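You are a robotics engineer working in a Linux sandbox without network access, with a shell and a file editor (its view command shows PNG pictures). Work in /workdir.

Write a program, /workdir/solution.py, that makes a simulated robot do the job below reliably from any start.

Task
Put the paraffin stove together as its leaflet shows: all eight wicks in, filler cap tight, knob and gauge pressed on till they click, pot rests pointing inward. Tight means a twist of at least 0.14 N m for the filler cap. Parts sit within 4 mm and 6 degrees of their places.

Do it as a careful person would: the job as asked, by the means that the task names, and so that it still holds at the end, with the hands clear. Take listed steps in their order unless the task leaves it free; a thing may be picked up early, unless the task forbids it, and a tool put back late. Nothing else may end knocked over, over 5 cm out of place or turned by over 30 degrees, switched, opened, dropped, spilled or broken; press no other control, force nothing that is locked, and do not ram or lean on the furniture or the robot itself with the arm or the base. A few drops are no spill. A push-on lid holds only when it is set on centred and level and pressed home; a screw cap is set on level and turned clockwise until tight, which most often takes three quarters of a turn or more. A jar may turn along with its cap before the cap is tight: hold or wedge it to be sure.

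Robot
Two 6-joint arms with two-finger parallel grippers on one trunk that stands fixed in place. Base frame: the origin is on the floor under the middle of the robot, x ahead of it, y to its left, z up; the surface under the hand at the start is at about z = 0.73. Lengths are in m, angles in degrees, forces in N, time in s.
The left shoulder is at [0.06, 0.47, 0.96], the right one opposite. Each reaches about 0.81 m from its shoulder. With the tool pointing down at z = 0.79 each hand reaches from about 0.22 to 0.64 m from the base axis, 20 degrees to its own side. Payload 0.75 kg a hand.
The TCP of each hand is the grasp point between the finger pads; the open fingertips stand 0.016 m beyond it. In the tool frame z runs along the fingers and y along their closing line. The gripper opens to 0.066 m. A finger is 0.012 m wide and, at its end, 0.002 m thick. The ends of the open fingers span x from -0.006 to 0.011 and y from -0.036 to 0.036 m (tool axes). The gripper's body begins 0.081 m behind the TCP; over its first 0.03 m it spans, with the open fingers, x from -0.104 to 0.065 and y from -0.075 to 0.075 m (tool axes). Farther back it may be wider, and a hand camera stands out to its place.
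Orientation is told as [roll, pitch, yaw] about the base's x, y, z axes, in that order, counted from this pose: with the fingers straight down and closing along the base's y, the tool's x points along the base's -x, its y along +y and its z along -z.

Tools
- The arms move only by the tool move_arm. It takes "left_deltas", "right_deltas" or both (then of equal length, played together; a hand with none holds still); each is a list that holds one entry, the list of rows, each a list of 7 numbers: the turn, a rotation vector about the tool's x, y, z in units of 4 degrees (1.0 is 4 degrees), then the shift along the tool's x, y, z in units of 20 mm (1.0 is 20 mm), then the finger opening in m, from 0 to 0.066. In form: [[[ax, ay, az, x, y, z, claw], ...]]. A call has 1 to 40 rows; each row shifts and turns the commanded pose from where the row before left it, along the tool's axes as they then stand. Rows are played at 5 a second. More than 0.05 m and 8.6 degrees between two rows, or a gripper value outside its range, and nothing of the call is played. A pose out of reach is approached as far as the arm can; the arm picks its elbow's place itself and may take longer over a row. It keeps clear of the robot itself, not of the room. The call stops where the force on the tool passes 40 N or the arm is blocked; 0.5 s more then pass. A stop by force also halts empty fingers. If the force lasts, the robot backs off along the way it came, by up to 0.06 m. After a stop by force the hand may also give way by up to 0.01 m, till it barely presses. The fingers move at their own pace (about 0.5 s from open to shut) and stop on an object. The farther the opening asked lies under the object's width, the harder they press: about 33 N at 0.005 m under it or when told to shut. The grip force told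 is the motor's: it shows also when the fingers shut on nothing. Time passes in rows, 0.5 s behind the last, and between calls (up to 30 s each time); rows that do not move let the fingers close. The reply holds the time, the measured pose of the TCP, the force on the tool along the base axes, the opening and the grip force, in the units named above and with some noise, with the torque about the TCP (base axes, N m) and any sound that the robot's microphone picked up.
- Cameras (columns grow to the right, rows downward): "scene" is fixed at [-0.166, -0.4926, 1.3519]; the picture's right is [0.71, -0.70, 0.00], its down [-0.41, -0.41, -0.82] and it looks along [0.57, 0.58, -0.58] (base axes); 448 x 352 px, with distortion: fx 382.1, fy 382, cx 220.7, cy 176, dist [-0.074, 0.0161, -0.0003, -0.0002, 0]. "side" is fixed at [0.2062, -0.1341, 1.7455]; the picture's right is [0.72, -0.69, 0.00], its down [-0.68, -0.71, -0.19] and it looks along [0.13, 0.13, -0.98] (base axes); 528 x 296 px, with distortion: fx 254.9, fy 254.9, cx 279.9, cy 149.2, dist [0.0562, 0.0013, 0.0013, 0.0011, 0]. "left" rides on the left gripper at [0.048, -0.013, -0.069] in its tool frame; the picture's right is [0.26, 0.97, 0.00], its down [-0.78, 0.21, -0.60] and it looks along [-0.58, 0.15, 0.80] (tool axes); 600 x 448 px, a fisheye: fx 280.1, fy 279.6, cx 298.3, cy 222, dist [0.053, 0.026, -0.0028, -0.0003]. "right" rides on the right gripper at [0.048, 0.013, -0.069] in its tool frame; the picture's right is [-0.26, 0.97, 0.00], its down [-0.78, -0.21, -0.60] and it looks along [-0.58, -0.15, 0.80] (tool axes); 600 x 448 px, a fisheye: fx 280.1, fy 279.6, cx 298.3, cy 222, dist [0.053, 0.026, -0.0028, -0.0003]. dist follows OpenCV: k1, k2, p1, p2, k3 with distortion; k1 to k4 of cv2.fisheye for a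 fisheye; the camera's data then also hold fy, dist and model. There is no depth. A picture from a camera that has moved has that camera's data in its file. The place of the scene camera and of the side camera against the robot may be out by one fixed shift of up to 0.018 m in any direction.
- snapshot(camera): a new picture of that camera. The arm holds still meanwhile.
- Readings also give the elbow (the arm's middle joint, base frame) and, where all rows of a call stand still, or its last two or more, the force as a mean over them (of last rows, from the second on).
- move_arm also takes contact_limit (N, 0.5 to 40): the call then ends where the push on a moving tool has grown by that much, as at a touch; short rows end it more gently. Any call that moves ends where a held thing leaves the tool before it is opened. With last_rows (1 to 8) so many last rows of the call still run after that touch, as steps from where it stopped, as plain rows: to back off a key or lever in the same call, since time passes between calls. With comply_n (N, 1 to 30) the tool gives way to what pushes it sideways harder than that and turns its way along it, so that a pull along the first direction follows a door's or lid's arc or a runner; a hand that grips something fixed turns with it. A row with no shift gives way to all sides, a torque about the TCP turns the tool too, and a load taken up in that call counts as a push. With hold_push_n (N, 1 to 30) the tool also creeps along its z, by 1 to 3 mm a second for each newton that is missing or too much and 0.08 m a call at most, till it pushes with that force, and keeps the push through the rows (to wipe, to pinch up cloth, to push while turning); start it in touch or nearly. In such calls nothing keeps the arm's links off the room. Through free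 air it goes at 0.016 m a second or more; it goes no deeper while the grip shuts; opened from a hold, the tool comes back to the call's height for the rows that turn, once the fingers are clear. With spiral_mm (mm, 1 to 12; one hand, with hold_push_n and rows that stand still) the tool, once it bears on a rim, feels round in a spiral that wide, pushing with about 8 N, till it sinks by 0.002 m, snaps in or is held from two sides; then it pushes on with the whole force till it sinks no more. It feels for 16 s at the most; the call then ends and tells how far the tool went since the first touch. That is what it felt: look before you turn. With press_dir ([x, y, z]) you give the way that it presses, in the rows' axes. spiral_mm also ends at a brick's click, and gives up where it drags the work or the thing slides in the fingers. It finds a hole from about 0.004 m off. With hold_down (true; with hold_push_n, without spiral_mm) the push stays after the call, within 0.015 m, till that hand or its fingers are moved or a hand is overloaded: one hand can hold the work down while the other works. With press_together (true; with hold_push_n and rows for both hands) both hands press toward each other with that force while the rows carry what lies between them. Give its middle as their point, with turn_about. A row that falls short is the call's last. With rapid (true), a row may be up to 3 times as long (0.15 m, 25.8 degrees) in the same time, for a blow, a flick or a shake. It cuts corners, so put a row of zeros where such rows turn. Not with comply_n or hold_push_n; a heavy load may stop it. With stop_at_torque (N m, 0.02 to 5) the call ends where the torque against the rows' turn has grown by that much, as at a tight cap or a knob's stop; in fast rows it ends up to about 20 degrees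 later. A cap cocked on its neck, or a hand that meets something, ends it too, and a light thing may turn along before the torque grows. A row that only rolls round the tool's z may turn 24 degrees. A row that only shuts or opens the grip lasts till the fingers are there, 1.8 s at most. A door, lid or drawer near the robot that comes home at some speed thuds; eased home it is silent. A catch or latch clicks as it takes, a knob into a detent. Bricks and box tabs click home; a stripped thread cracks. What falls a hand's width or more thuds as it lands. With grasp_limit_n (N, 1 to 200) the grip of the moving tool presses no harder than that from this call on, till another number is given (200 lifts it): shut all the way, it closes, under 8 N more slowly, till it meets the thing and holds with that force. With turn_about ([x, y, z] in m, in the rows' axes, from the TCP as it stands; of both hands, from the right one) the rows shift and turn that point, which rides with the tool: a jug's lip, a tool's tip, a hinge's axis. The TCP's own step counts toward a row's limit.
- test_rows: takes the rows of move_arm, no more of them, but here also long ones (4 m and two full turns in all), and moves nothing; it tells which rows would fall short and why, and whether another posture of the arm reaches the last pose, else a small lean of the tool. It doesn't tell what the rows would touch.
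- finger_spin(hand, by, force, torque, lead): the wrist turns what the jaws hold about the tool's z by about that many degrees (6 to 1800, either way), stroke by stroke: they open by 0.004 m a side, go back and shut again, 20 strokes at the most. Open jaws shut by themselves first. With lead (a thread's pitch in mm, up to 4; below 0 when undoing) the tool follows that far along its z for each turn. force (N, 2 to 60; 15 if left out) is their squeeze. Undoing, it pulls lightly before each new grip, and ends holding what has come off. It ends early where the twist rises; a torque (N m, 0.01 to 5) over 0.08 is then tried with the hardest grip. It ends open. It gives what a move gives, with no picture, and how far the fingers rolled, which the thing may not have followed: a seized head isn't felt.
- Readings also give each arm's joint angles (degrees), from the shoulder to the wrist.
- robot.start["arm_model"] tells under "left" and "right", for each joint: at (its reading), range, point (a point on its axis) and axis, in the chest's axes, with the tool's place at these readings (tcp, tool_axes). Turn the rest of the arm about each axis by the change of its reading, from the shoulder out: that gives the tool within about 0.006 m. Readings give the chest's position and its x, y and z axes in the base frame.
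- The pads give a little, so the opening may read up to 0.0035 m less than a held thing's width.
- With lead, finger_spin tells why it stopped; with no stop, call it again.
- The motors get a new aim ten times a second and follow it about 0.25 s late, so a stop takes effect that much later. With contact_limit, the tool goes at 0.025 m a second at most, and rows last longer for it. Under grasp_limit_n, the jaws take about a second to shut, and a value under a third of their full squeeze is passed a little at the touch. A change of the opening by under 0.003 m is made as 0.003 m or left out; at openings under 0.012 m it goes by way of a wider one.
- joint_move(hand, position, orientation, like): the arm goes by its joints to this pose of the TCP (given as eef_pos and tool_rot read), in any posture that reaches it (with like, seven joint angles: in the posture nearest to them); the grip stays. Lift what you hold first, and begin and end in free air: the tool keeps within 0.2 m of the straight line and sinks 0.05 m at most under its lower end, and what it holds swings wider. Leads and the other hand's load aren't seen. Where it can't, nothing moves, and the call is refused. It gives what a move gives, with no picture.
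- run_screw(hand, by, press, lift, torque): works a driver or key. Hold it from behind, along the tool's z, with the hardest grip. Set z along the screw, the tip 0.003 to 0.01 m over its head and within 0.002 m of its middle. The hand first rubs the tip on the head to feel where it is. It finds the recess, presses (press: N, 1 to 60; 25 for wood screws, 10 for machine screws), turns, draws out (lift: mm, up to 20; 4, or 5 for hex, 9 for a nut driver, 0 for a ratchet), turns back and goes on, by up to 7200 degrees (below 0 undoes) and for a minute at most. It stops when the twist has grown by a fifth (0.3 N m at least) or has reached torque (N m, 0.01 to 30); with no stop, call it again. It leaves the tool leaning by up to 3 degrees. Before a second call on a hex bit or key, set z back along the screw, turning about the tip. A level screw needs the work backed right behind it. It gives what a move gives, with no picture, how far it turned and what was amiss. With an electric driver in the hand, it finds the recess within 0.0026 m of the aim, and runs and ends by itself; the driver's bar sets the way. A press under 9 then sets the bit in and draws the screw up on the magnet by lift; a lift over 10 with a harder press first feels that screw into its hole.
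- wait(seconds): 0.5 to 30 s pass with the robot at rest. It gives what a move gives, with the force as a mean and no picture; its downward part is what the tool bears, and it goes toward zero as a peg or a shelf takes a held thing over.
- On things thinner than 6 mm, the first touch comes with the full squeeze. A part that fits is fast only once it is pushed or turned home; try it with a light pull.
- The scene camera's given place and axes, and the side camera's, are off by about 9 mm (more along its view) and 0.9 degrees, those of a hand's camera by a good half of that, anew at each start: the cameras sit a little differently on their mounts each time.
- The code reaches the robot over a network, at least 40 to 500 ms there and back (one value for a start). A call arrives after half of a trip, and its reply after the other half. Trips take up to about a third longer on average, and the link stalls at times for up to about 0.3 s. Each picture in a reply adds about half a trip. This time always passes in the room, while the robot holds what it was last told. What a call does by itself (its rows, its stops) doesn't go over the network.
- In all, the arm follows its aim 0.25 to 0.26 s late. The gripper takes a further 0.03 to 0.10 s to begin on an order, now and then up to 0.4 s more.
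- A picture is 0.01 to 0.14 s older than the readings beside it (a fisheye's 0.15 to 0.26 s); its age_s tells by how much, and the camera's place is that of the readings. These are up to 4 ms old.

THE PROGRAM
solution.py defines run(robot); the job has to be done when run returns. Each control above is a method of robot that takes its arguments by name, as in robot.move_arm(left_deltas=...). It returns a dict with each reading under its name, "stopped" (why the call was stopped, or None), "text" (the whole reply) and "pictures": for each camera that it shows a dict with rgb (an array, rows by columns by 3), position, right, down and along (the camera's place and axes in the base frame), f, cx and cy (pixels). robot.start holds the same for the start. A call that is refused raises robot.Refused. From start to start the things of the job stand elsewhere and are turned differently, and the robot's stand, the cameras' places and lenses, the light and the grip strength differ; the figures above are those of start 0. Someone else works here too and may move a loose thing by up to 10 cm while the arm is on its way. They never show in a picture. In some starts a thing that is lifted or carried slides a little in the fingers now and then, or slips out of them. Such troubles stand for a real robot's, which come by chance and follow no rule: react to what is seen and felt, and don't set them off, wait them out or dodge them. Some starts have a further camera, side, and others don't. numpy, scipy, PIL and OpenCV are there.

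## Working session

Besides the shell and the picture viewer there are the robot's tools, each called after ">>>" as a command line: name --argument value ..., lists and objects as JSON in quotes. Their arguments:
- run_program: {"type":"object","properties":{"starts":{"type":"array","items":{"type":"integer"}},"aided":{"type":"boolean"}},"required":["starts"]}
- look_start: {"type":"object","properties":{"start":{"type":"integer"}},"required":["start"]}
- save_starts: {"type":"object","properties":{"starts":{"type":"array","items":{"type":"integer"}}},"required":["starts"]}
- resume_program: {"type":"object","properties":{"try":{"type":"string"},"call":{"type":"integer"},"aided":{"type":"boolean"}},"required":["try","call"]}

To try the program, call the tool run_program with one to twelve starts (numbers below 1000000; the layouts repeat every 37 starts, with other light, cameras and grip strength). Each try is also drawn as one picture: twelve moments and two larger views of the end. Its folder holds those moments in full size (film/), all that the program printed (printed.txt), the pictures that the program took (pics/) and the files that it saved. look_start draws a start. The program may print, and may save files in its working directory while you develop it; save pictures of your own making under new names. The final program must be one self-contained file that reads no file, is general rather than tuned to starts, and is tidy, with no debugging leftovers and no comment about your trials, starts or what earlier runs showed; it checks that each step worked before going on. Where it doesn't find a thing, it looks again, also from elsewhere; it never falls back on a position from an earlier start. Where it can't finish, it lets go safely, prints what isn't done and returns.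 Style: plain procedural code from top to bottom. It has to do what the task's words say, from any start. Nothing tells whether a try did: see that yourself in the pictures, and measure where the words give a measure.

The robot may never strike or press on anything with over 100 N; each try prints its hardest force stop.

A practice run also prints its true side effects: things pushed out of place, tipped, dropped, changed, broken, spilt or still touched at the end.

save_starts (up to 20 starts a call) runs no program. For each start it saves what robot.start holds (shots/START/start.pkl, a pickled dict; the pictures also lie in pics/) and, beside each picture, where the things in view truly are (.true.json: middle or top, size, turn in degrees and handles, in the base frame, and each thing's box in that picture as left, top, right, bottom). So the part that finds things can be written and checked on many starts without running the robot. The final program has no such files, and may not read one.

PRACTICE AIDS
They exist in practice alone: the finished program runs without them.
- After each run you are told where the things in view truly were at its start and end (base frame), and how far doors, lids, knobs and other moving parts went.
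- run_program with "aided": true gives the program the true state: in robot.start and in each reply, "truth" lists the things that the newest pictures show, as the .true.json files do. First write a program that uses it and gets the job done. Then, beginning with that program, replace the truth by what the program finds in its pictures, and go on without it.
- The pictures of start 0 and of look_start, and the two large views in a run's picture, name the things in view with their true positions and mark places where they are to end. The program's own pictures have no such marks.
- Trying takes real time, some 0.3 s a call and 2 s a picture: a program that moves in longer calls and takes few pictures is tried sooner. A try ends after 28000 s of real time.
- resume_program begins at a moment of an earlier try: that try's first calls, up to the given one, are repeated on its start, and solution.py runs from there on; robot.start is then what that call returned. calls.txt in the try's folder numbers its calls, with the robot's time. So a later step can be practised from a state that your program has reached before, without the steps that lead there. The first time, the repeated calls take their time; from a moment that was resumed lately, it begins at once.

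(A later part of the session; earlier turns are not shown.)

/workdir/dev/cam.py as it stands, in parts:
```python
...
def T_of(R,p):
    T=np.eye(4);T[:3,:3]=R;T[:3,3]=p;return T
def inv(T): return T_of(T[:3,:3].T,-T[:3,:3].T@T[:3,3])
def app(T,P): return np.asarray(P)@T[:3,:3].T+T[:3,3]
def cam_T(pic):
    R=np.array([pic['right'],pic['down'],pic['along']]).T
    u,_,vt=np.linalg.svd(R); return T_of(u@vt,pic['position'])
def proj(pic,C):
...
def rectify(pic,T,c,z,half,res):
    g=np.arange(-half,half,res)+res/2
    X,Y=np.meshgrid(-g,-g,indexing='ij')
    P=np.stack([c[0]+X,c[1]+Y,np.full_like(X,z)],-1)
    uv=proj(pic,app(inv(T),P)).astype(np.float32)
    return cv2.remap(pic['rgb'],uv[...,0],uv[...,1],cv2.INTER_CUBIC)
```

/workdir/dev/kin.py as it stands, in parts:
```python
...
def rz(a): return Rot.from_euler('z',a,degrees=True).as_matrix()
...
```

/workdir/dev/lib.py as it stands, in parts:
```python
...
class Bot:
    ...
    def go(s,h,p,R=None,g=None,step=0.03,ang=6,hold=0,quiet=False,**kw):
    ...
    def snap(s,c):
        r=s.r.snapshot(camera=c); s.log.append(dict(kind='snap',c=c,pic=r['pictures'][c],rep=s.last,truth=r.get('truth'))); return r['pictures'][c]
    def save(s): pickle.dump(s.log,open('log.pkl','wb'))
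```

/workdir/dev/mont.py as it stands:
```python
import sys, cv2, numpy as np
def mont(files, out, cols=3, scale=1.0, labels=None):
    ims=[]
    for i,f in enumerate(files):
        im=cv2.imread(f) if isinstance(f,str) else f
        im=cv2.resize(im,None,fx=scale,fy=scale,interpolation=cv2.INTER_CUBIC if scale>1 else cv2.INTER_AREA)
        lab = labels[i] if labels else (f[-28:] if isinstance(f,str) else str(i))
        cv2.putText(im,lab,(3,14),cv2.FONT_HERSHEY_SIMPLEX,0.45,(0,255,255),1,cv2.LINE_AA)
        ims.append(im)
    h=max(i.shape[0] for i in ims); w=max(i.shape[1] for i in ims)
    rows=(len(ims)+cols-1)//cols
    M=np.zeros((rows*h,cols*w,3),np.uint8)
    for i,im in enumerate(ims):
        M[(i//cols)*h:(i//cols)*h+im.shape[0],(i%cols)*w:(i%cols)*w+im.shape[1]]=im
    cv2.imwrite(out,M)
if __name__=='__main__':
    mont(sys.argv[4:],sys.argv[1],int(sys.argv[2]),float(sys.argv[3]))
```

View /workdir/v/a.png

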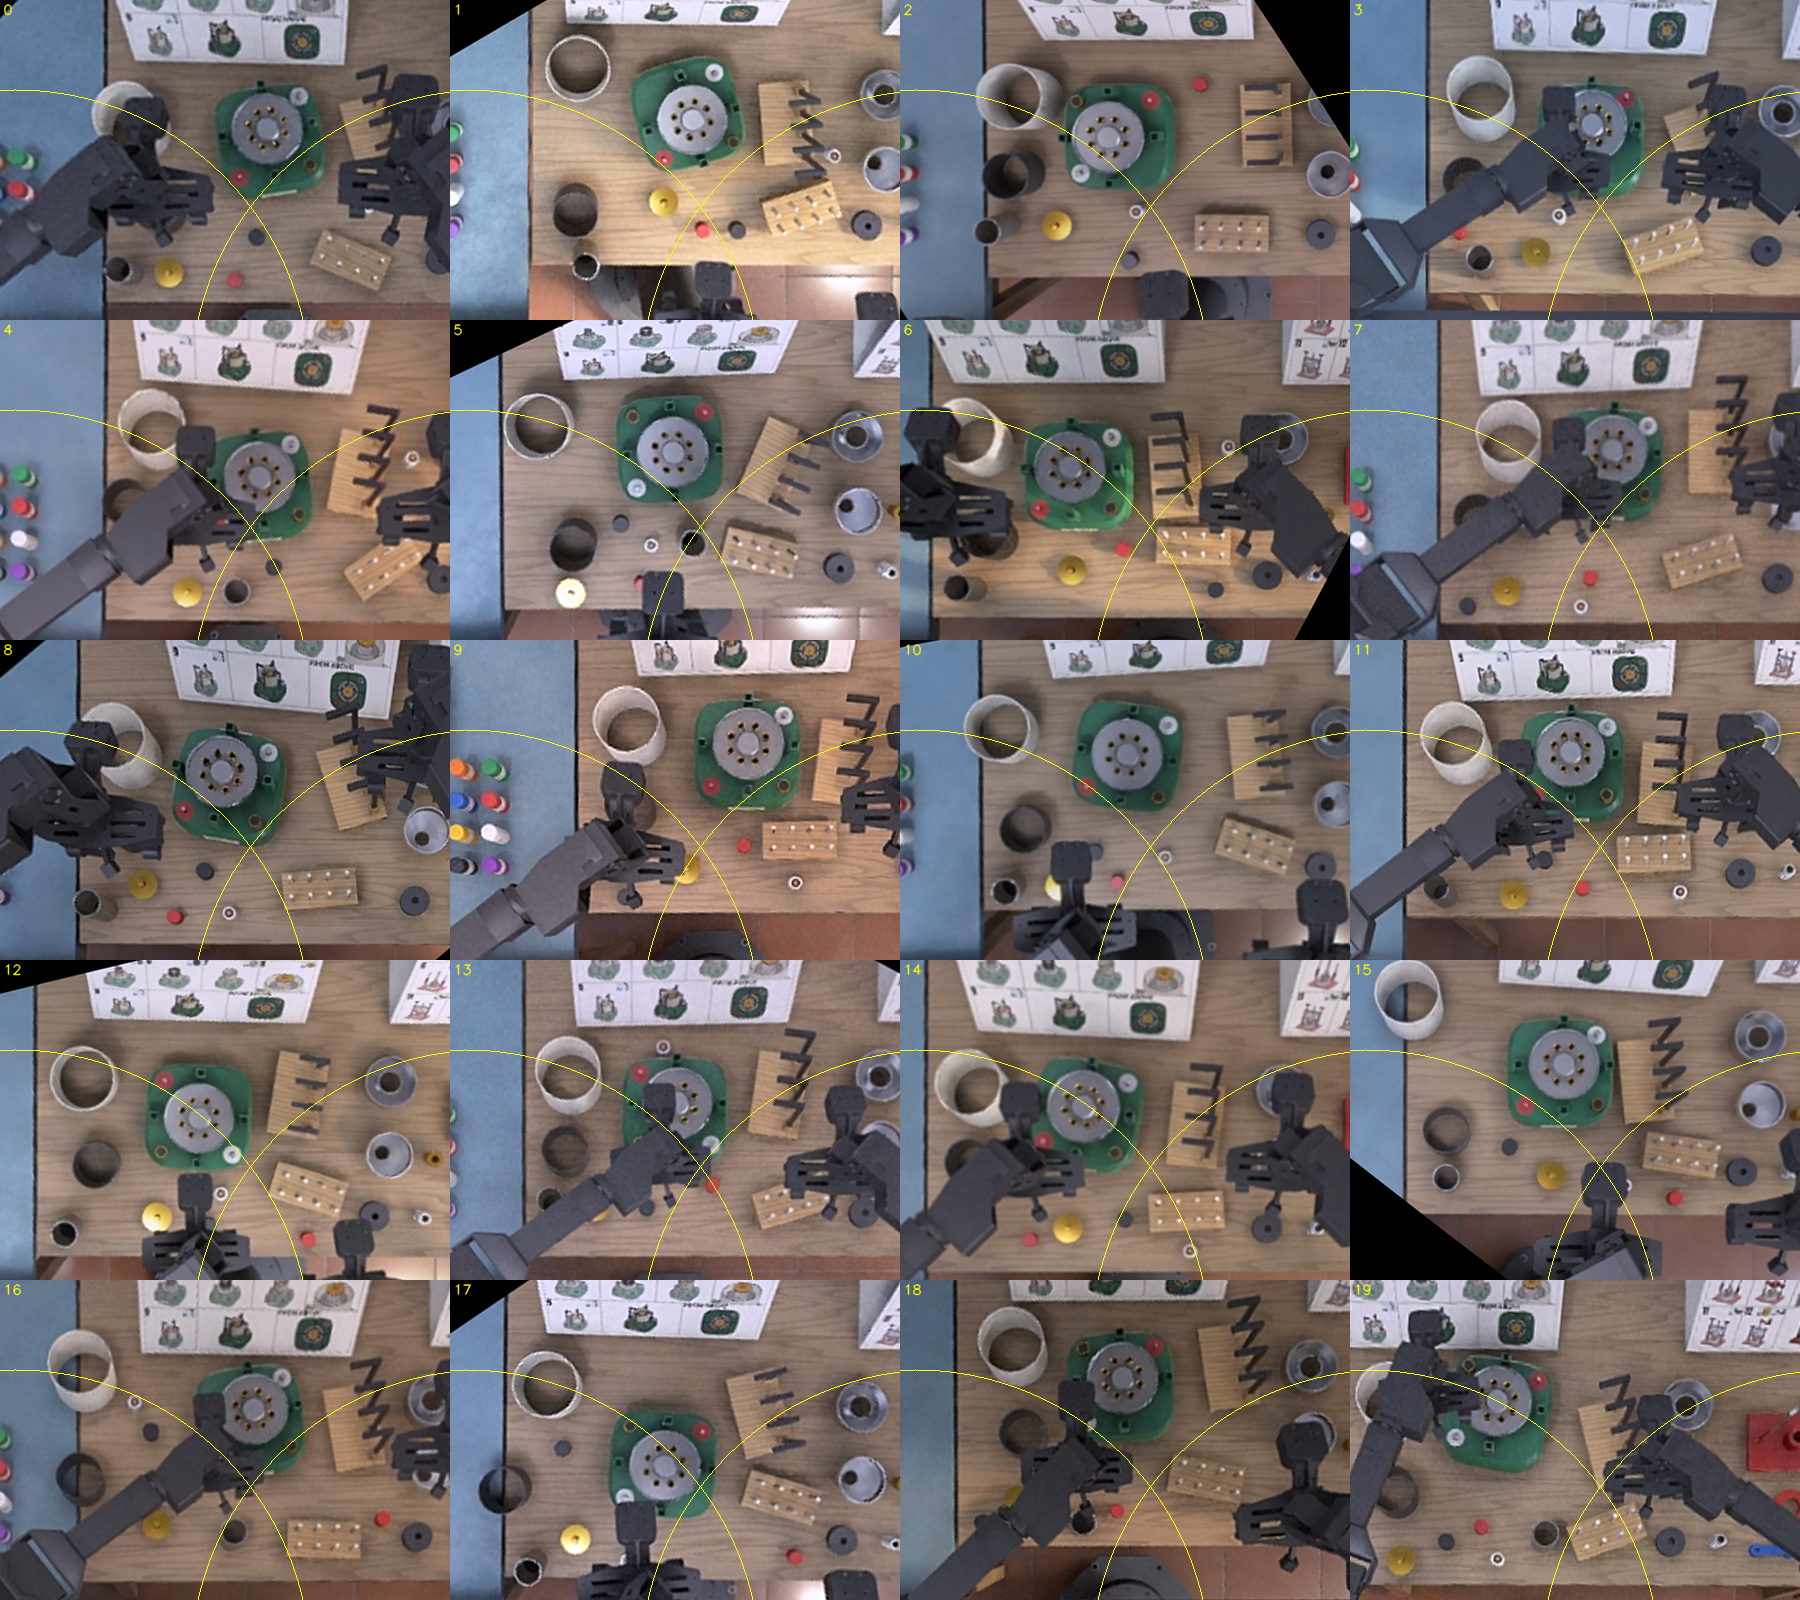

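View /workdir/v/b.png

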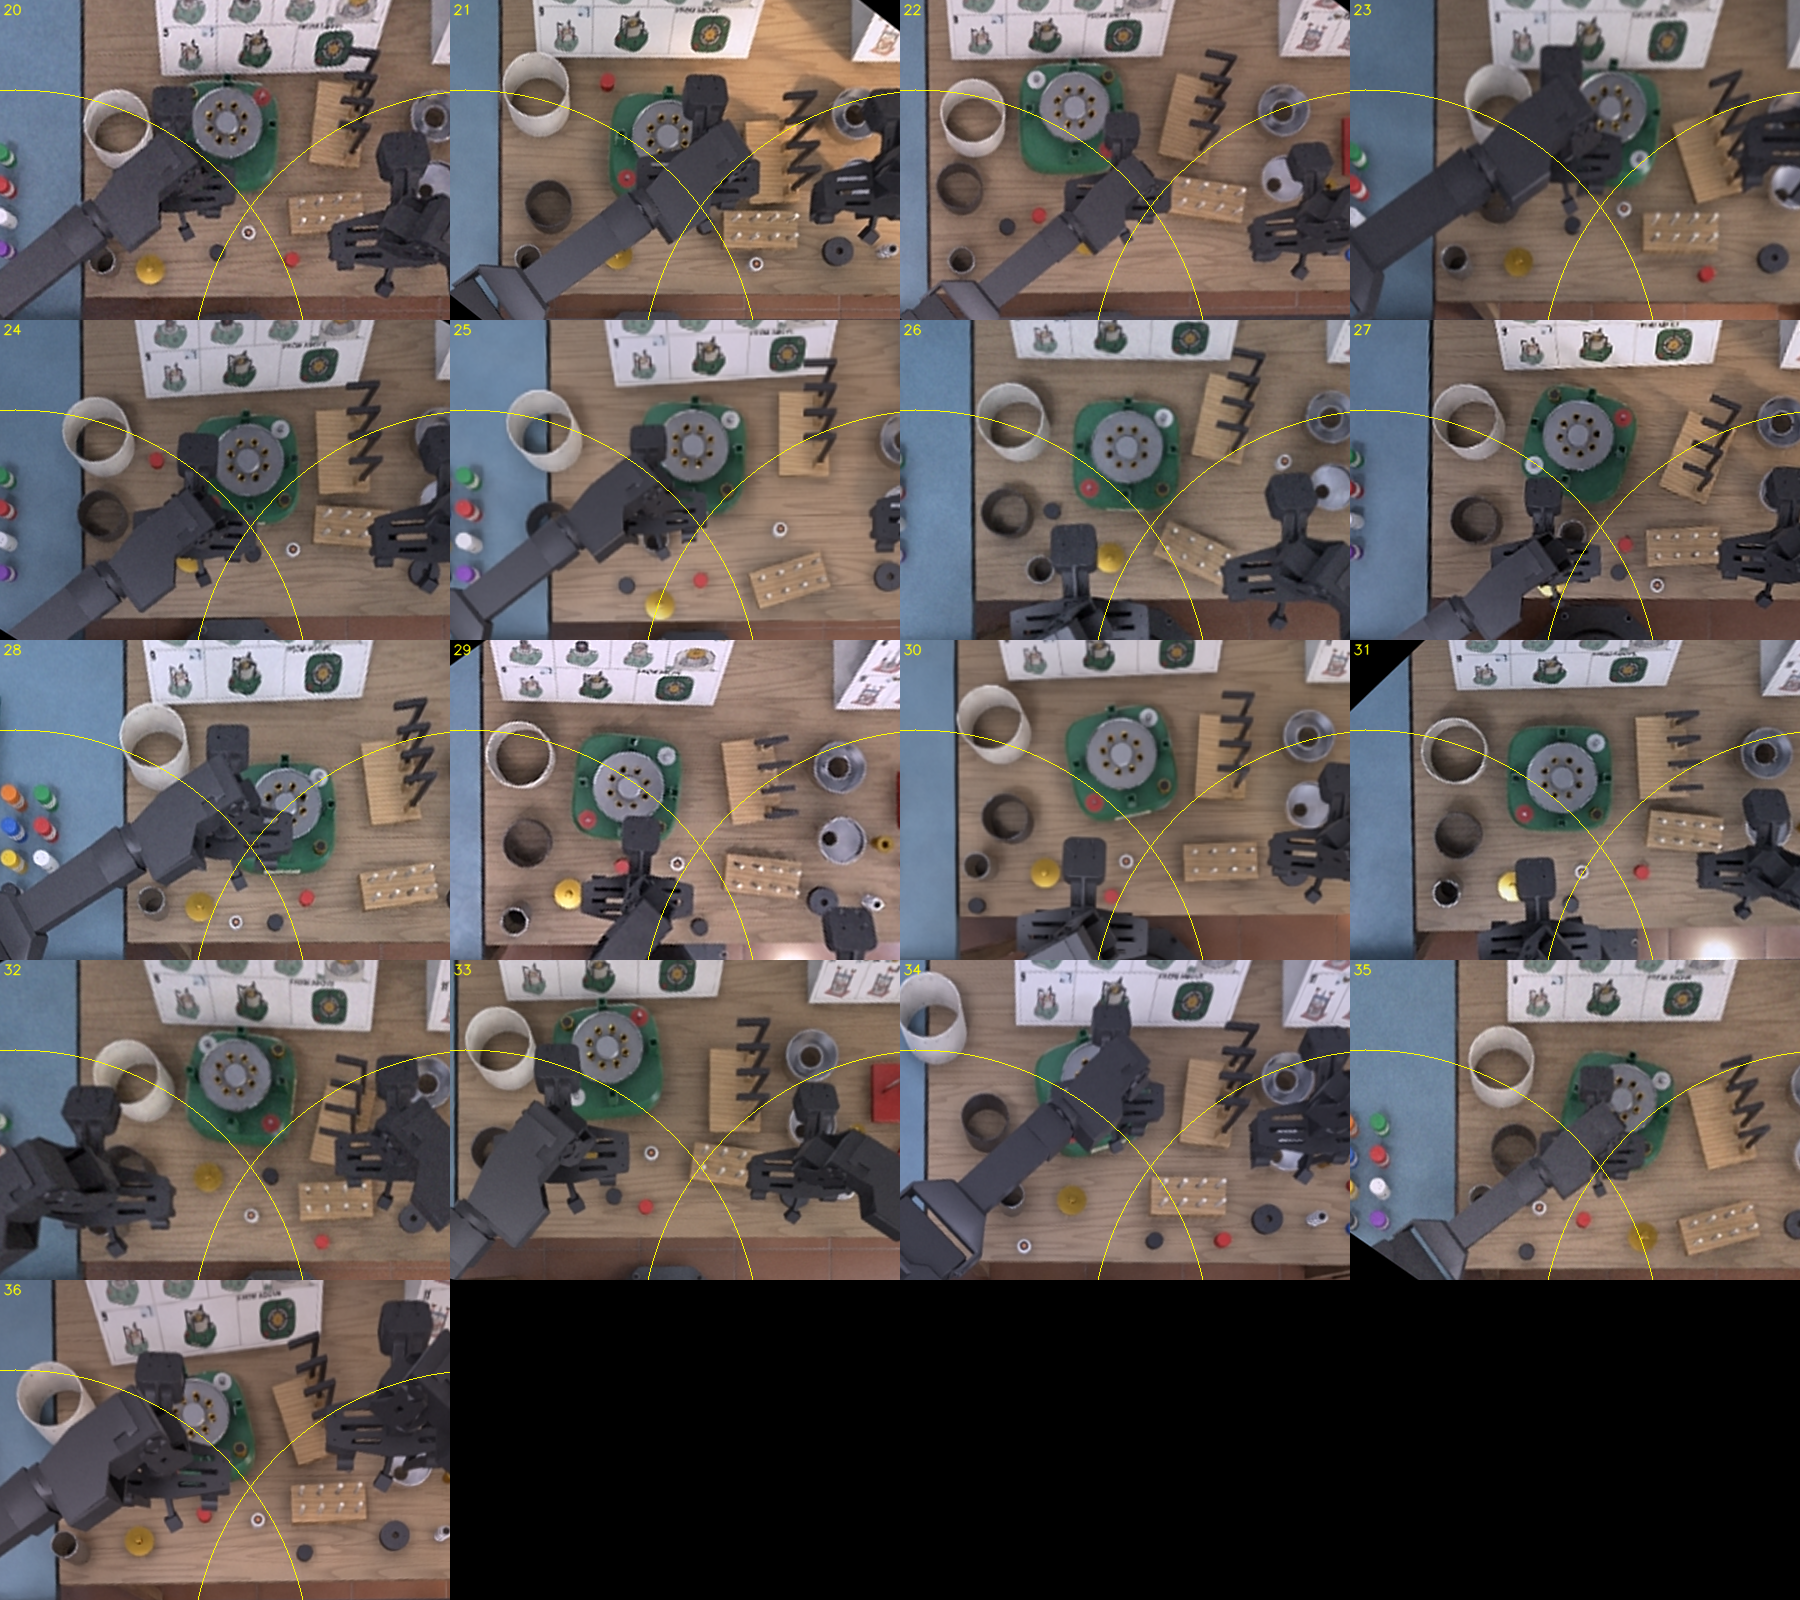

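```bash
cd /workdir; cat > solution.py <<'EOF'
import sys; sys.path.insert(0,'/workdir/dev')
from lib import *
def run(robot):
    b=Bot(robot); h='left'
    b.go('right',[0.3,-0.35,1.05],[0,0,0])
    T=[t for t in robot.start['truth'] if t['name']=='stove tank'][0]; print(T)
    c=np.array(T['centre'])*[1,1,0]
    s=c+rz(T['yaw']-90)@[-0.083,0,0]
    b.go(h,s+[0,0,0.92],[0,0,0],g=0.045,hold=1); b.snap(h)
    b.go(h,s+[0,0,0.86],hold=1); b.snap(h)
    b.go(h,s+[0,0,0.81],step=0.01,hold=1); b.snap(h)
    b.go(h,s+[0,0,0.81],g=0,hold=4); b.snap(h)
    def tr(r): print([ (t['centre'],t['yaw'],t['tilt']) for t in r['truth'] if t['name']=='stove tank'])
    for i in range(8):
        b.go(h,s+[0,0.005*(i+1),0.81],step=0.005,hold=1); tr(robot.snapshot(camera='side'))
    b.go(h,s+[0.05,0.04,0.81],step=0.005,hold=1); tr(robot.snapshot(camera='side'))
    b.go(h,s+[0.09,0.04,0.81],step=0.005,hold=1); tr(robot.snapshot(camera='side'))
    for i in range(6):
        b.go(h,s+[0.09,0.04,0.81+0.008*(i+1)],step=0.005,hold=1); tr(robot.snapshot(camera='side'))
    b.snap(h)
    b.go(h,s+[0.09,0.04,0.81],step=0.005,hold=1); tr(robot.snapshot(camera='side'))
    b.go(h,s+[0.09,0.04,0.81],[0,0,-35],ang=2,hold=1); tr(robot.snapshot(camera='side'))
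    b.go(h,s+[0.09,0.04,0.81],g=0.04,hold=3)
    b.go(h,s+[0.09,0.04,0.92])
    b.save()
EOF
```

```text
(no output)
```

>>> run_program --starts '[17]' --aided true

```text
start 17: the program ran to its end; ended at 46 s after 48 calls; force stops 0; side effects: none; picture: runs/007_start17/film.png
truly, at the start (base frame, m): stove tank middle [0.464, 0.076, 0.78], turned 87.0 degrees; stove wick middle [0.398, -0.101, 0.767], turned -16.0 degrees; stove wick middle [0.433, -0.11, 0.767], turned -16.0 degrees; stove wick middle [0.388, -0.135, 0.767], turned -16.0 degrees; stove wick middle [0.423, -0.145, 0.767], turned -16.0 degrees; stove wick middle [0.379, -0.17, 0.767], turned -16.0 degrees; stove wick middle [0.413, -0.18, 0.767], turned -16.0 degrees; stove wick middle [0.369, -0.205, 0.767], turned -16.0 degrees; stove wick middle [0.404, -0.214, 0.767], turned -16.0 degrees; inner sleeve middle [0.262, 0.328, 0.767], turned -1.0 degrees; outer sleeve middle [0.412, 0.379, 0.764], turned -133.0 degrees; heat shield middle [0.611, 0.297, 0.774], turned 169.0 degrees; flame spreader middle [0.311, 0.245, 0.743], turned -13.0 degrees; pot rest middle [0.505, -0.133, 0.819], turned -75.0 degrees; pot rest middle [0.546, -0.121, 0.819], turned -75.0 degrees; pot rest middle [0.586, -0.11, 0.819], turned -75.0 degrees
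truly, at the end (base frame, m): stove tank middle [0.558, 0.112, 0.78], turned 77.0 degrees; stove wick middle [0.398, -0.101, 0.767], turned -16.0 degrees; stove wick middle [0.433, -0.11, 0.767], turned -16.0 degrees; stove wick middle [0.388, -0.135, 0.767], turned -16.0 degrees; stove wick middle [0.423, -0.145, 0.767], turned -16.0 degrees; stove wick middle [0.379, -0.17, 0.767], turned -16.0 degrees; stove wick middle [0.413, -0.18, 0.767], turned -16.0 degrees; stove wick middle [0.369, -0.205, 0.767], turned -16.0 degrees; stove wick middle [0.404, -0.214, 0.767], turned -16.0 degrees; inner sleeve middle [0.262, 0.328, 0.767], turned -1.0 degrees; outer sleeve middle [0.412, 0.379, 0.764], turned -133.0 degrees; heat shield middle [0.611, 0.297, 0.774], turned 169.0 degrees; flame spreader middle [0.311, 0.245, 0.743], turned -13.0 degrees; pot rest middle [0.505, -0.133, 0.819], turned -75.0 degrees; pot rest middle [0.546, -0.121, 0.819], turned -75.0 degrees; pot rest middle [0.586, -0.11, 0.819], turned -75.0 degrees
F [2.6, -16.9, 4.4] [0.47, 0.13, -0.53] w 0.0188 32.8 
[([0.453, 0.091, 0.78], 83.0, 0)]
GO left [0.4311 0.1203 0.81  ] d0.512 err [-14.1 -12.    2.5] [-0.6  0.6 -2.4] dq [ 1.7 -0.4  0.   0.3  1.1  0.1 -1.2] F [-10.4, -0.2, 1.5] [0.07, 0.06, -0.32] w 0.0172 32.5 
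[([0.494, 0.107, 0.78], 90.0, 0)]
GO left [0.4711 0.1203 0.81  ] d0.542 err [-15.2 -13.1   2.4] [-0.6  1.  -0.9] dq [ 1.7 -0.4  0.   0.4  1.2  0.4  0.3] F [-12.8, 1.9, 1.6] [0.29, -0.05, 0.04] w 0.0172 32.9 
[([0.532, 0.11, 0.78], 93.0, 0)]
GO left [0.4711 0.1203 0.818 ] d0.543 err [-9.2 -6.5 -4.8] [-0.1  1.  -1.4] dq [ 0.9  0.6  0.   0.   0.8  0.1 -0.9] F [-9.9, 4.2, -3.8] [-0.24, -0.1, -0.27] w 0.0168 33.2 
[([0.538, 0.116, 0.78], 92.0, 0)]
GO left [0.4711 0.1203 0.826 ] d0.544 err [-7.9 -4.9 -9.8] [ 0.2  1.3 -1.5] dq [ 0.7  1.2  0.  -0.2  0.8  0.2 -1.1] F [-6.8, 2.0, -7.7] [-0.2, 0.04, -0.28] w 0.0168 33.0 
[([0.539, 0.117, 0.782], 92.0, 1)]
GO left [0.4711 0.1203 0.834 ] d0.545 err [ -7.6  -3.4 -16.2] [ 0.6  1.6 -1.5] dq [ 0.6  1.8  0.  -0.2  0.6 -0.1 -1.2] F [-4.1, 0.8, -8.9] [-0.38, -0.05, -0.36] w 0.0172 32.7 
[([0.539, 0.118, 0.783], 92.0, 2)]
GO left [0.4711 0.1203 0.842 ] d0.546 err [ -8.2  -1.7 -22.8] [ 1.   2.  -1.5] dq [ 0.5  2.4  0.   0.1  0.6 -0.3 -1.2] F [-1.5, -1.8, -9.9] [-0.46, -0.08, -0.38] w 0.0172 33.2 
[([0.538, 0.12, 0.784], 91.0, 2)]
GO left [0.4711 0.1203 0.85  ] d0.547 err [ -8.2  -0.4 -27.3] [ 1.3  2.4 -1.3] dq [ 0.4  3.   0.   0.1  0.5 -0.3 -1.2] F [-0.6, 0.0, -10.7] [-0.46, -0.04, -0.34] w 0.0172 33.5 
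[([0.537, 0.122, 0.785], 92.0, 3)]
GO left [0.4711 0.1203 0.858 ] d0.549 err [ -8.4   0.3 -31.9] [ 1.6  2.7 -1.2] dq [ 0.4  3.4  0.   0.1  0.5 -0.3 -1.1] F [0.1, -1.6, -10.0] [-0.44, 0.0, -0.3] w 0.0172 32.5 
[([0.537, 0.123, 0.787], 92.0, 4)]
GO left [0.4711 0.1203 0.81  ] d0.542 err [-4.5 -4.3  3.4] [-0.2  0.7  0. ] dq [ 0.4  0.1  0.  -0.7  0.7  1.1  0.1] F [-5.0, -0.5, 7.6] [0.23, 0.38, 0.07] w 0.0168 33.2 
[([0.542, 0.12, 0.78], 94.0, 0)]
GO left [0.4711 0.1203 0.81  ] d0.542 err [9.3 9.6 4.1] [ 0.1 -0.3  6.1] dq [-1.4 -0.1  0.  -0.5 -0.2  0.5  4.7] F [-2.4, 8.5, 3.4] [-0.52, -0.6, 1.2] w 0.0195 32.8 
[([0.557, 0.112, 0.78], 77.0, 0)]
GO left [0.4711 0.1203 0.81  ] d0.542 err [3.  2.9 4. ] [-0.   0.1  1. ] dq [-0.5 -0.   0.  -0.6  0.1  0.7  0.4] F [-4.7, 6.4, 3.1] [-0.09, -0.2, 0.23] w 0.0409 1.3 
GO left [0.4711 0.1203 0.92  ] d0.563 err [  0.1   2.6 -20.6] [1.3 1.8 0.2] dq [-0.3  2.5  0.  -0.4  0.2  0.2 -0.2] F [-1.3, 0.8, -2.8] [-0.04, -0.11, 0.04] w 0.0403 0.0
```

```bash
cd /workdir; cut -c1-200 runs/007_start17/printed.txt | head -30
```

```text
GO right [ 0.3  -0.35  1.05] d0.395 err [-1.4  2.1 -4.2] [-0.1  0.8  0.2] dq [ 0.3  0.6  0.   0.3  0.3 -0.1  0. ] F [3.9, 2.2, 2.6] [-0.08, 0.14, -0.05] w 0.066 0.1 
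{'name': 'stove tank', 'centre': [0.464, 0.076, 0.78], 'size': [0.204, 0.204, 0.1], 'yaw': 87.0, 'tilt': 0, 'foot_top_z': [0.73, 0.83]}
GO left [0.3811 0.0803 0.92  ] d0.530 err [-2.4  2.6  2.4] [ 0.3  0.2 -0.1] dq [ 0.1 -0.5  0.   0.5  0.   0.5 -0.1] F [-5.1, 5.4, -1.0] [0.1, 0.11, 0.04] w 0.0449 0.0 
GO left [0.3811 0.0803 0.86  ] d0.515 err [ 1.8 -2.4  6.4] [-0.4 -0.3 -0.1] dq [-0.  -0.1  0.  -1.1 -0.   0.7 -0.1] F [0.9, -1.3, 1.9] [0.13, 0.12, 0.02] w 0.0449 0.0 
GO left [0.3811 0.0803 0.81  ] d0.507 err [ 3.  -3.8  6. ] [-0.4 -0.4 -0.1] dq [-0.   0.   0.  -1.3  0.   0.7 -0.1] F [1.6, -1.1, 2.8] [0.12, 0.11, -0.01] w 0.0449 0.0 
GO left [0.3811 0.0803 0.81  ] d0.507 err [ 2.8 -1.   4.6] [-0.  -0.2 -0.8] dq [-0.1  0.   0.  -1.1 -0.1  1.  -0.9] F [0.1, 1.8, 8.9] [0.24, 0.21, -0.28] w 0.0182 32.6 
GO left [0.3811 0.0853 0.81  ] d0.504 err [ 2.7 -5.8  4.5] [-0.3 -0.5 -1.3] dq [ 0.3  0.4  0.  -1.7 -0.1  0.7 -1. ] F [6.5, -7.5, 7.6] [0.42, 0.22, -0.33] w 0.0182 32.9 
[([0.464, 0.075, 0.78], 88.0, 0)]
GO left [0.3811 0.0903 0.81  ] d0.500 err [ 1.8 -9.6  4.5] [-1.1 -1.  -1.5] dq [ 0.6  0.3  0.  -1.4 -0.1 -0.3 -1. ] F [10.2, -14.3, 5.9] [0.48, 0.16, -0.33] w 0.0182 32.9 
[([0.463, 0.075, 0.78], 87.0, 0)]
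GO left [0.3811 0.0953 0.81  ] d0.496 err [ -0.4 -12.4   4.3] [-1.1 -1.  -1.9] dq [ 0.9  0.4  0.  -1.5  0.1 -0.3 -1.1] F [7.4, -15.8, 5.6] [0.49, 0.14, -0.43] w 0.0182 33.4 
[([0.461, 0.076, 0.78], 87.0, 0)]
GO left [0.3811 0.1003 0.81  ] d0.492 err [ -2.4 -13.9   4.4] [-1.1 -0.8 -2.3] dq [ 1.2  0.4  0.  -1.7  0.2 -0.  -1.3] F [5.9, -15.7, 4.7] [0.38, 0.02, -0.45] w 0.0182 33.1 
[([0.459, 0.079, 0.78], 86.0, 0)]
GO left [0.3811 0.1053 0.81  ] d0.488 err [ -3.8 -15.7   4.1] [-1.3 -0.7 -2.5] dq [ 1.4  0.5  0.  -1.7  0.4 -0.2 -1.4] F [6.1, -15.8, 5.2] [0.48, 0.13, -0.47] w 0.0182 32.8 
[([0.458, 0.081, 0.78], 85.0, 0)]
GO left [0.3811 0.1103 0.81  ] d0.485 err [ -5.6 -16.    4.3] [-1.2 -0.5 -2.7] dq [ 1.6  0.4  0.  -1.6  0.5 -0.  -1.5] F [4.4, -16.0, 4.7] [0.41, 0.12, -0.49] w 0.0185 32.8 
[([0.456, 0.085, 0.78], 84.0, 0)]
GO left [0.3811 0.1153 0.81  ] d0.481 err [ -6.9 -16.1   4.4] [-1.1 -0.4 -2.9] dq [ 1.7  0.3  0.  -1.5  0.6  0.1 -1.5] F [3.1, -15.9, 4.8] [0.4, 0.05, -0.52] w 0.0185 32.6 
[([0.455, 0.088, 0.78], 84.0, 0)]
GO left [0.3811 0.1203 0.81  ] d0.477 err [ -8.  -17.2   4.3] [-1.2 -0.4 -2.9] dq [ 1.9  0.3  0.  -1.4  0.7 -0.1 -1.5] F [2.6, -16.9, 4.4] [0.47, 0.13, -0.53] w 0.0188 32.8 
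[([0.453, 0.091, 0.78], 83.0, 0)]
GO left [0.4311 0.1203 0.81  ] d0.512 err [-14.1 -12.    2.5] [-0.6  0.6 -2.4] dq [ 1.7 -0.4  0.   0.3  1.1  0.1 -1.2] F [-10.4, -0.2, 1.5] [0.07, 0.06, -0.32] w 0.0172 32.5 
[([0.494, 0.107, 0.78], 90.0, 0)]
GO left [0.4711 0.1203 0.81  ] d0.542 err [-15.2 -13.1   2.4] [-0.6  1.  -0.9] dq [ 1.7 -0.4  0.   0.4  1.2  0.4  0.3] F [-12.8, 1.9, 1.6] [0.29, -0.05, 0.04] w 0.0172 32.9 
[([0.532, 0.11, 0.78], 93.0, 0)]
GO left [0.4711 0.1203 0.818 ] d0.543 err [-9.2 -6.5 -4.8] [-0.1  1.  -1.4] dq [ 0.9  0.6  0.   0.   0.8  0.1 -0.9] F [-9.9, 4.2, -3.8] [-0.24, -0.1, -0.27] w 0.0168 33.2 
[([0.538, 0.116, 0.78], 92.0, 0)]
GO left [0.4711 0.1203 0.826 ] d0.544 err [-7.9 -4.9 -9.8] [ 0.2  1.3 -1.5] dq [ 0.7  1.2  0.  -0.2  0.8  0.2 -1.1] F [-6.8, 2.0, -7.7] [-0.2, 0.04, -0.28] w 0.0168 33.0 
[([0.539, 0.117, 0.782], 92.0, 1)]
```

```bash
cd /workdir; cat > dev/geo1.py <<'EOF'
import sys; sys.path.insert(0,'/workdir/dev')
import pickle
from cam import *
from kin import rz
from mont import mont
from scipy.optimize import least_squares
from scipy import ndimage as ndi
L=[l for l in pickle.load(open('runs/006_start6/log.pkl','rb')) if l['kind']=='snap']
idx=[5,6,7,8,9,10,11,12,13,14,15,16,17,18,19,20,21,22,23,24,29,30]
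TT=T_of(rz(-90),[0.505,0.135,0.73])
def chans(rgb):
    f=rgb.astype(np.float32); s=f.sum(-1)+30
    return dict(brass=(f[...,0]+f[...,1]*0.6-1.6*f[...,2])/s,green=(2*f[...,1]-f[...,0]-f[...,2])/s,red=(f[...,0]-f[...,1])/s,lum=np.log(s)*0.5,ngreen=-(2*f[...,1]-f[...,0]-f[...,2])/s,dark=-np.log(s)*0.5,rgb=f)
G=dict(rt=0.034,ro=0.0065,zp=0.092,rim=0.066,zr=0.097,rs=0.082,ws=0.0085,zs=0.095,wi=0.007,
  dx=0.06,dr=0.016,zd=0.056,wx=0.06,wr=0.016,nx=0.06,nr=0.0095,zn=0.07)
def circ(c,r,z,n,a0=0,a1=2*np.pi):
    a=a0+(a1-a0)*(np.arange(n)+0.5)/n; o=np.stack([np.cos(a),np.sin(a),0*a],-1)
    return np.array([c[0],c[1],z])+r*o,np.stack([-o[:,1],o[:,0],0*a],-1),o
def model(g,eye):
    E=[]
    for k in range(8):
        a=np.radians(22.5+45*k); c=g['rt']*np.array([np.cos(a),np.sin(a)])
        b=np.arctan2(eye[1]-c[1],eye[0]-c[0])
        E.append((*circ(c,g['ro'],0.1,10,b+np.pi/2,b+1.5*np.pi),'brass','tt'))
        E.append((*circ(c,g['ro'],g['zp'],10,b-np.pi/2+.2,b+.5*np.pi-.2),'brass','tb'))
    b=np.arctan2(eye[1],eye[0]); d=np.hypot(eye[0],eye[1]); half=np.arccos(min(1,0.066/d)) if d>0.066 else 0
    E.append((*circ((0,0),g['rim'],g['zr'],60,b+half+0.1,b+2*np.pi-half-0.1),'ngreen','rim'))
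    E.append((*circ((-g['dx'],-g['dx']),g['dr'],g['zd'],24),'red','red'))
    E.append((*circ((g['wx'],g['wx']),g['wr'],g['zd'],24),'ngreen','white'))
    P,D,O=circ((g['nx'],-g['nx']),g['nr'],g['zn'],20); E.append((P,D,-O,'brass','neck'))
    return E
def search(pic,ch,Tc,P,D,O,name,rng):
    Ti=inv(Tc); u=proj(pic,app(Ti,P)); t=proj(pic,app(Ti,P+1e-4*D))-u; t/=np.linalg.norm(t,axis=1)[:,None]+1e-12
    n=np.stack([t[:,1],-t[:,0]],-1); o=proj(pic,app(Ti,P+1e-4*O))-u; n*=np.sign((n*o).sum(1))[:,None]
    s=np.arange(-rng-1.5,rng+1.51,0.25)
    uv=(u[:,None]+s[None,:,None]*n[:,None]).astype(np.float32)
    pr=np.mean([cv2.remap(ch[name],(uv[...,0]+k*t[:,:1]).astype('f4'),(uv[...,1]+k*t[:,1:]).astype('f4'),cv2.INTER_LINEAR,borderValue=np.nan) for k in (-1,0,1)],0)
    gr=-ndi.gaussian_filter1d(pr,2.5,axis=1,order=1)*4; gr=np.nan_to_num(gr)[:,6:-6]; s=s[6:-6]
    j=np.clip(gr.argmax(1),1,len(s)-2); i=np.arange(len(u))
    a,b,c=gr[i,j-1],gr[i,j],gr[i,j+1]
    ok=(b>=a)&(b>=c)&(b>0.02)
    off=s[j]+0.125*(a-c)/np.minimum(a-2*b+c,-1e-9)
    return u+off[:,None]*n,n,ok
def upd(T,x): return T_of(Rot.from_rotvec(x[:3]).as_matrix(),x[3:])@T
if __name__=='__main__':
    pics=[L[i]['pic'] for i in idx]; CH=[chans(p['rgb']) for p in pics]
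    Ts=[inv(TT)@cam_T(p) for p in pics]
    # coarse shift by matching the ring of brass
    for k,p in enumerate(pics):
        q=dict(p); q['rgb']=CH[k]['brass']; res=0.001
        im=rectify(q,Ts[k],(0,0),0.098,0.08,res); t=np.zeros((100,100),np.float32)
        for j in range(8):
            a=np.radians(22.5+45*j); cv2.circle(t,(int(round(49.5+34*np.cos(a))),int(round(49.5+34*np.sin(a)))),6,1,-1)
        m=cv2.matchTemplate(im,t,cv2.TM_CCOEFF); j=np.unravel_index(m.argmax(),m.shape)
        Ts[k][:3,3]+=[(j[0]-30)*res,(j[1]-30)*res,0]
    g=dict(G); keys=['rt','ro','zp','rim','zr','dx','dr','zd','wx','wr','nx','nr','zn']
    T0=[T.copy() for T in Ts]
    for it,rng in enumerate([6,6,5,4,3,3,2,2,2]):
        obs=[]
        for k,p in enumerate(pics):
            eye=Ts[k][:3,3].copy()
            o=[search(p,CH[k],Ts[k],P,D,O,nm,rng) for P,D,O,nm,_ in model(g,eye)]
            obs.append((eye,*[np.concatenate([a[i] for a in o]) for i in range(3)]))
        def res(x):
            gg=dict(g); 
            for i,kk in enumerate(keys): gg[kk]=g[kk]+x[i]*(it>1)
            out=[np.array([(gg['rt']-0.034)*1e6]),x[:len(keys)]*10]
            for k,p in enumerate(pics):
                eye,q,n,ok=obs[k]; P=np.concatenate([e[0] for e in model(gg,eye)])
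                xx=x[len(keys)+6*k:][:6]
                out.append(((proj(p,app(inv(upd(Ts[k],xx)),P))-q)*n).sum(1)[ok]); out.append(xx*10)
            return np.concatenate(out)
        from scipy.sparse import lil_matrix
        r0=res(np.zeros(len(keys)+6*len(pics))); S=lil_matrix((len(r0),len(keys)+6*len(pics))); S[:,:len(keys)]=1; a=1+len(keys)
        for k in range(len(pics)):
            m=obs[k][3].sum()+6; S[a:a+m,len(keys)+6*k:len(keys)+6*k+6]=1; a+=m
        from scipy.optimize._numdiff import approx_derivative
        x=np.zeros(S.shape[1]); J=approx_derivative(res,x,method='2-point',abs_step=1e-6,sparsity=S).toarray()
        for _ in range(10):
            r=r0+J@x; w=1/(1+(r/(0.15*rng))**2); w[0]=1; x=np.linalg.solve(J.T@(J*w[:,None]),-J.T@(w*r0))
        for i,kk in enumerate(keys): g[kk]+=x[i]*(it>1)
        Ts=[upd(Ts[k],x[len(keys)+6*k:][:6]) for k in range(len(pics))]
        print(it,np.median(np.abs(r)).round(3),{k:round(g[k]*1000,2) for k in keys})
    ims=[]
    for k,p in enumerate(pics):
        dT=Ts[k]@inv(inv(TT)@cam_T(p)); Tn=inv(TT)@cam_T(p)
        print(idx[k],np.round((TT[:3,:3]@(Ts[k][:3,3]-Tn[:3,3]))*1000,1),np.round(np.degrees(TT[:3,:3]@Rot.from_matrix(dT[:3,:3]).as_rotvec()),2),L[idx[k]]['rep']['left_joint angles'])
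        if idx[k] in (13,19,20,24):
            im=cv2.resize(p['rgb'][...,::-1],None,fx=3,fy=3,interpolation=cv2.INTER_CUBIC)
            U=[]
            for e in model(g,Ts[k][:3,3]):
                for u in proj(p,app(inv(Ts[k]),e[0])): cv2.circle(im,tuple(((u+0.5)*3-0.5).round().astype(int)),1,(255,0,0),-1)
            c=(proj(p,app(inv(Ts[k]),[0,0,0.085]))*3).astype(int); x0=np.clip(c[0]-450,0,900); y0=np.clip(c[1]-370,0,1344-740)
            ims.append(im[y0:y0+740,x0:x0+900][::-1,::-1].copy())
    mont(ims,'v/a.png',2,1)
    pickle.dump((idx,Ts,g),open('dev/geo1.pkl','wb'))
EOF
time python3 dev/geo1.py
```

```text
0 0.502 {'rt': np.float64(34.0), 'ro': np.float64(6.5), 'zp': np.float64(92.0), 'rim': np.float64(66.0), 'zr': np.float64(97.0), 'dx': np.float64(60.0), 'dr': np.float64(16.0), 'zd': np.float64(56.0), 'wx': np.float64(60.0), 'wr': np.float64(16.0), 'nx': np.float64(60.0), 'nr': np.float64(9.5), 'zn': np.float64(70.0)}
1 0.448 {'rt': np.float64(34.0), 'ro': np.float64(6.5), 'zp': np.float64(92.0), 'rim': np.float64(66.0), 'zr': np.float64(97.0), 'dx': np.float64(60.0), 'dr': np.float64(16.0), 'zd': np.float64(56.0), 'wx': np.float64(60.0), 'wr': np.float64(16.0), 'nx': np.float64(60.0), 'nr': np.float64(9.5), 'zn': np.float64(70.0)}
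2 0.314 {'rt': np.float64(34.0), 'ro': np.float64(6.42), 'zp': np.float64(92.56), 'rim': np.float64(64.42), 'zr': np.float64(99.49), 'dx': np.float64(57.37), 'dr': np.float64(15.57), 'zd': np.float64(59.55), 'wx': np.float64(57.96), 'wr': np.float64(16.66), 'nx': np.float64(61.03), 'nr': np.float64(9.22), 'zn': np.float64(72.59)}
3 0.292 {'rt': np.float64(34.0), 'ro': np.float64(6.43), 'zp': np.float64(92.5), 'rim': np.float64(64.52), 'zr': np.float64(99.28), 'dx': np.float64(56.47), 'dr': np.float64(15.99), 'zd': np.float64(59.92), 'wx': np.float64(56.77), 'wr': np.float64(16.88), 'nx': np.float64(61.44), 'nr': np.float64(9.2), 'zn': np.float64(72.23)}
4 0.268 {'rt': np.float64(34.0), 'ro': np.float64(6.43), 'zp': np.float64(92.41), 'rim': np.float64(64.52), 'zr': np.float64(99.23), 'dx': np.float64(55.88), 'dr': np.float64(16.55), 'zd': np.float64(59.61), 'wx': np.float64(56.79), 'wr': np.float64(17.57), 'nx': np.float64(60.99), 'nr': np.float64(9.59), 'zn': np.float64(73.11)}
5 0.263 {'rt': np.float64(34.0), 'ro': np.float64(6.43), 'zp': np.float64(92.41), 'rim': np.float64(64.53), 'zr': np.float64(99.2), 'dx': np.float64(55.8), 'dr': np.float64(16.65), 'zd': np.float64(59.89), 'wx': np.float64(56.61), 'wr': np.float64(17.59), 'nx': np.float64(60.77), 'nr': np.float64(9.23), 'zn': np.float64(73.06)}
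6 0.227 {'rt': np.float64(34.0), 'ro': np.float64(6.43), 'zp': np.float64(92.31), 'rim': np.float64(64.53), 'zr': np.float64(99.12), 'dx': np.float64(55.87), 'dr': np.float64(16.63), 'zd': np.float64(60.28), 'wx': np.float64(56.37), 'wr': np.float64(17.73), 'nx': np.float64(60.91), 'nr': np.float64(9.2), 'zn': np.float64(72.75)}
7 0.224 {'rt': np.float64(34.0), 'ro': np.float64(6.43), 'zp': np.float64(92.3), 'rim': np.float64(64.54), 'zr': np.float64(99.1), 'dx': np.float64(55.91), 'dr': np.float64(16.66), 'zd': np.float64(60.09), 'wx': np.float64(56.17), 'wr': np.float64(17.89), 'nx': np.float64(60.61), 'nr': np.float64(9.1), 'zn': np.float64(73.23)}
8 0.226 {'rt': np.float64(34.0), 'ro': np.float64(6.43), 'zp': np.float64(92.31), 'rim': np.float64(64.54), 'zr': np.float64(99.1), 'dx': np.float64(55.88), 'dr': np.float64(16.64), 'zd': np.float64(60.28), 'wx': np.float64(56.02), 'wr': np.float64(17.85), 'nx': np.float64(60.41), 'nr': np.float64(9.04), 'zn': np.float64(73.63)}
5 [-5.4 -0.9 -1.8] [-0.58 -0.06  0.39] [38.6, 14.4, 0.0, 81.6, 0.1, 83.4, 38.5]
6 [ 1.8 -0.1 -0.1] [-0.56 -0.53  0.61] [37.1, 45.9, 0.0, 38.9, -0.1, 95.0, -112.8]
7 [ 0.5  4.  -1.3] [-1.13 -0.14  0.38] [37.0, 46.5, 0.0, 38.3, 0.2, 95.3, -63.2]
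8 [-3.2  3.5 -1. ] [-0.88 -0.29  0.32] [37.0, 46.5, 0.0, 38.4, -0.1, 95.3, -13.1]
9 [-4.2  0.6 -0.3] [-0.7   0.16  0.26] [37.0, 46.6, 0.0, 38.0, 0.3, 95.3, 36.6]
10 [-4.9 -0.7  0.8] [-1.35  0.02  0.09] [37.0, 46.6, 0.0, 38.5, 0.3, 95.0, 86.7]
11 [-3.1 -2.4  0.8] [-1.24 -0.18  0.09] [37.0, 46.6, 0.0, 38.6, 0.1, 95.2, 136.9]
12 [-1.2 -4.6  0.7] [-0.92  0.25  0.37] [36.9, 46.5, 0.0, 50.2, 0.1, 82.4, 136.9]
13 [-4.1 -1.8  1.2] [-1.23  0.04  0.36] [37.0, 46.9, 0.0, 50.4, 0.1, 82.3, 87.5]
14 [-4.   0.6  0.4] [-0.93  0.08  0.43] [37.0, 46.9, 0.0, 50.5, 0.1, 82.3, 37.3]
15 [-2.2  3.  -0.6] [-0.94 -0.09  0.42] [37.0, 46.9, 0.0, 51.1, 0.0, 82.0, -12.7]
16 [ 1.   3.3 -1.1] [-1.16 -0.03  0.49] [37.0, 46.9, 0.0, 51.1, 0.2, 82.1, -63.0]
17 [ 3.1  1.5 -1. ] [-1.54 -0.03  0.47] [37.0, 47.0, 0.0, 51.1, 0.2, 82.1, -112.7]
18 [-3.   3.6 -0.5] [-1.03 -0.15  0.1 ] [37.0, 47.0, 0.0, 47.9, 0.2, 86.0, -3.5]
19 [-1.   2.   0.5] [-0.68  0.6   0.62] [35.9, 30.7, 0.0, 84.3, 0.0, 66.5, -4.1]
20 [-1.3  1.8  1. ] [-0.77  0.85  0.48] [45.8, 45.2, 0.0, 55.4, -0.1, 79.3, 5.8]
21 [-0.9  2.   0.2] [-0.39  0.62  0.33] [29.5, 45.1, 0.0, 58.9, 0.0, 77.5, -10.5]
22 [-1.4  2.5  0.2] [-0.94  0.5   0.5 ] [42.1, 36.4, 0.0, 75.2, -0.1, 70.1, 2.0]
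23 [-3.1  2.2  1.8] [-1.26  0.88  0.32] [48.5, 22.7, 0.0, 87.6, -0.1, 70.6, 48.2]
24 [-7.4 -6.2  2. ] [-0.12  1.18  2.15] [58.4, 19.7, 0.0, 107.7, -38.5, 43.6, 85.0]
29 [-24.1  -3.9  21.1] [-3.15  0.18 -2.65] [35.7, -10.4, 0.0, 113.6, 0.1, 77.3, 35.5]
30 [-16.7   1.8   2.8] [-1.11 -0.05 -2.86] [35.6, -10.5, 0.0, 113.6, 0.1, 77.3, 35.5]
real	0m4.065s
user	0m5.035s
sys	0m0.316s
```

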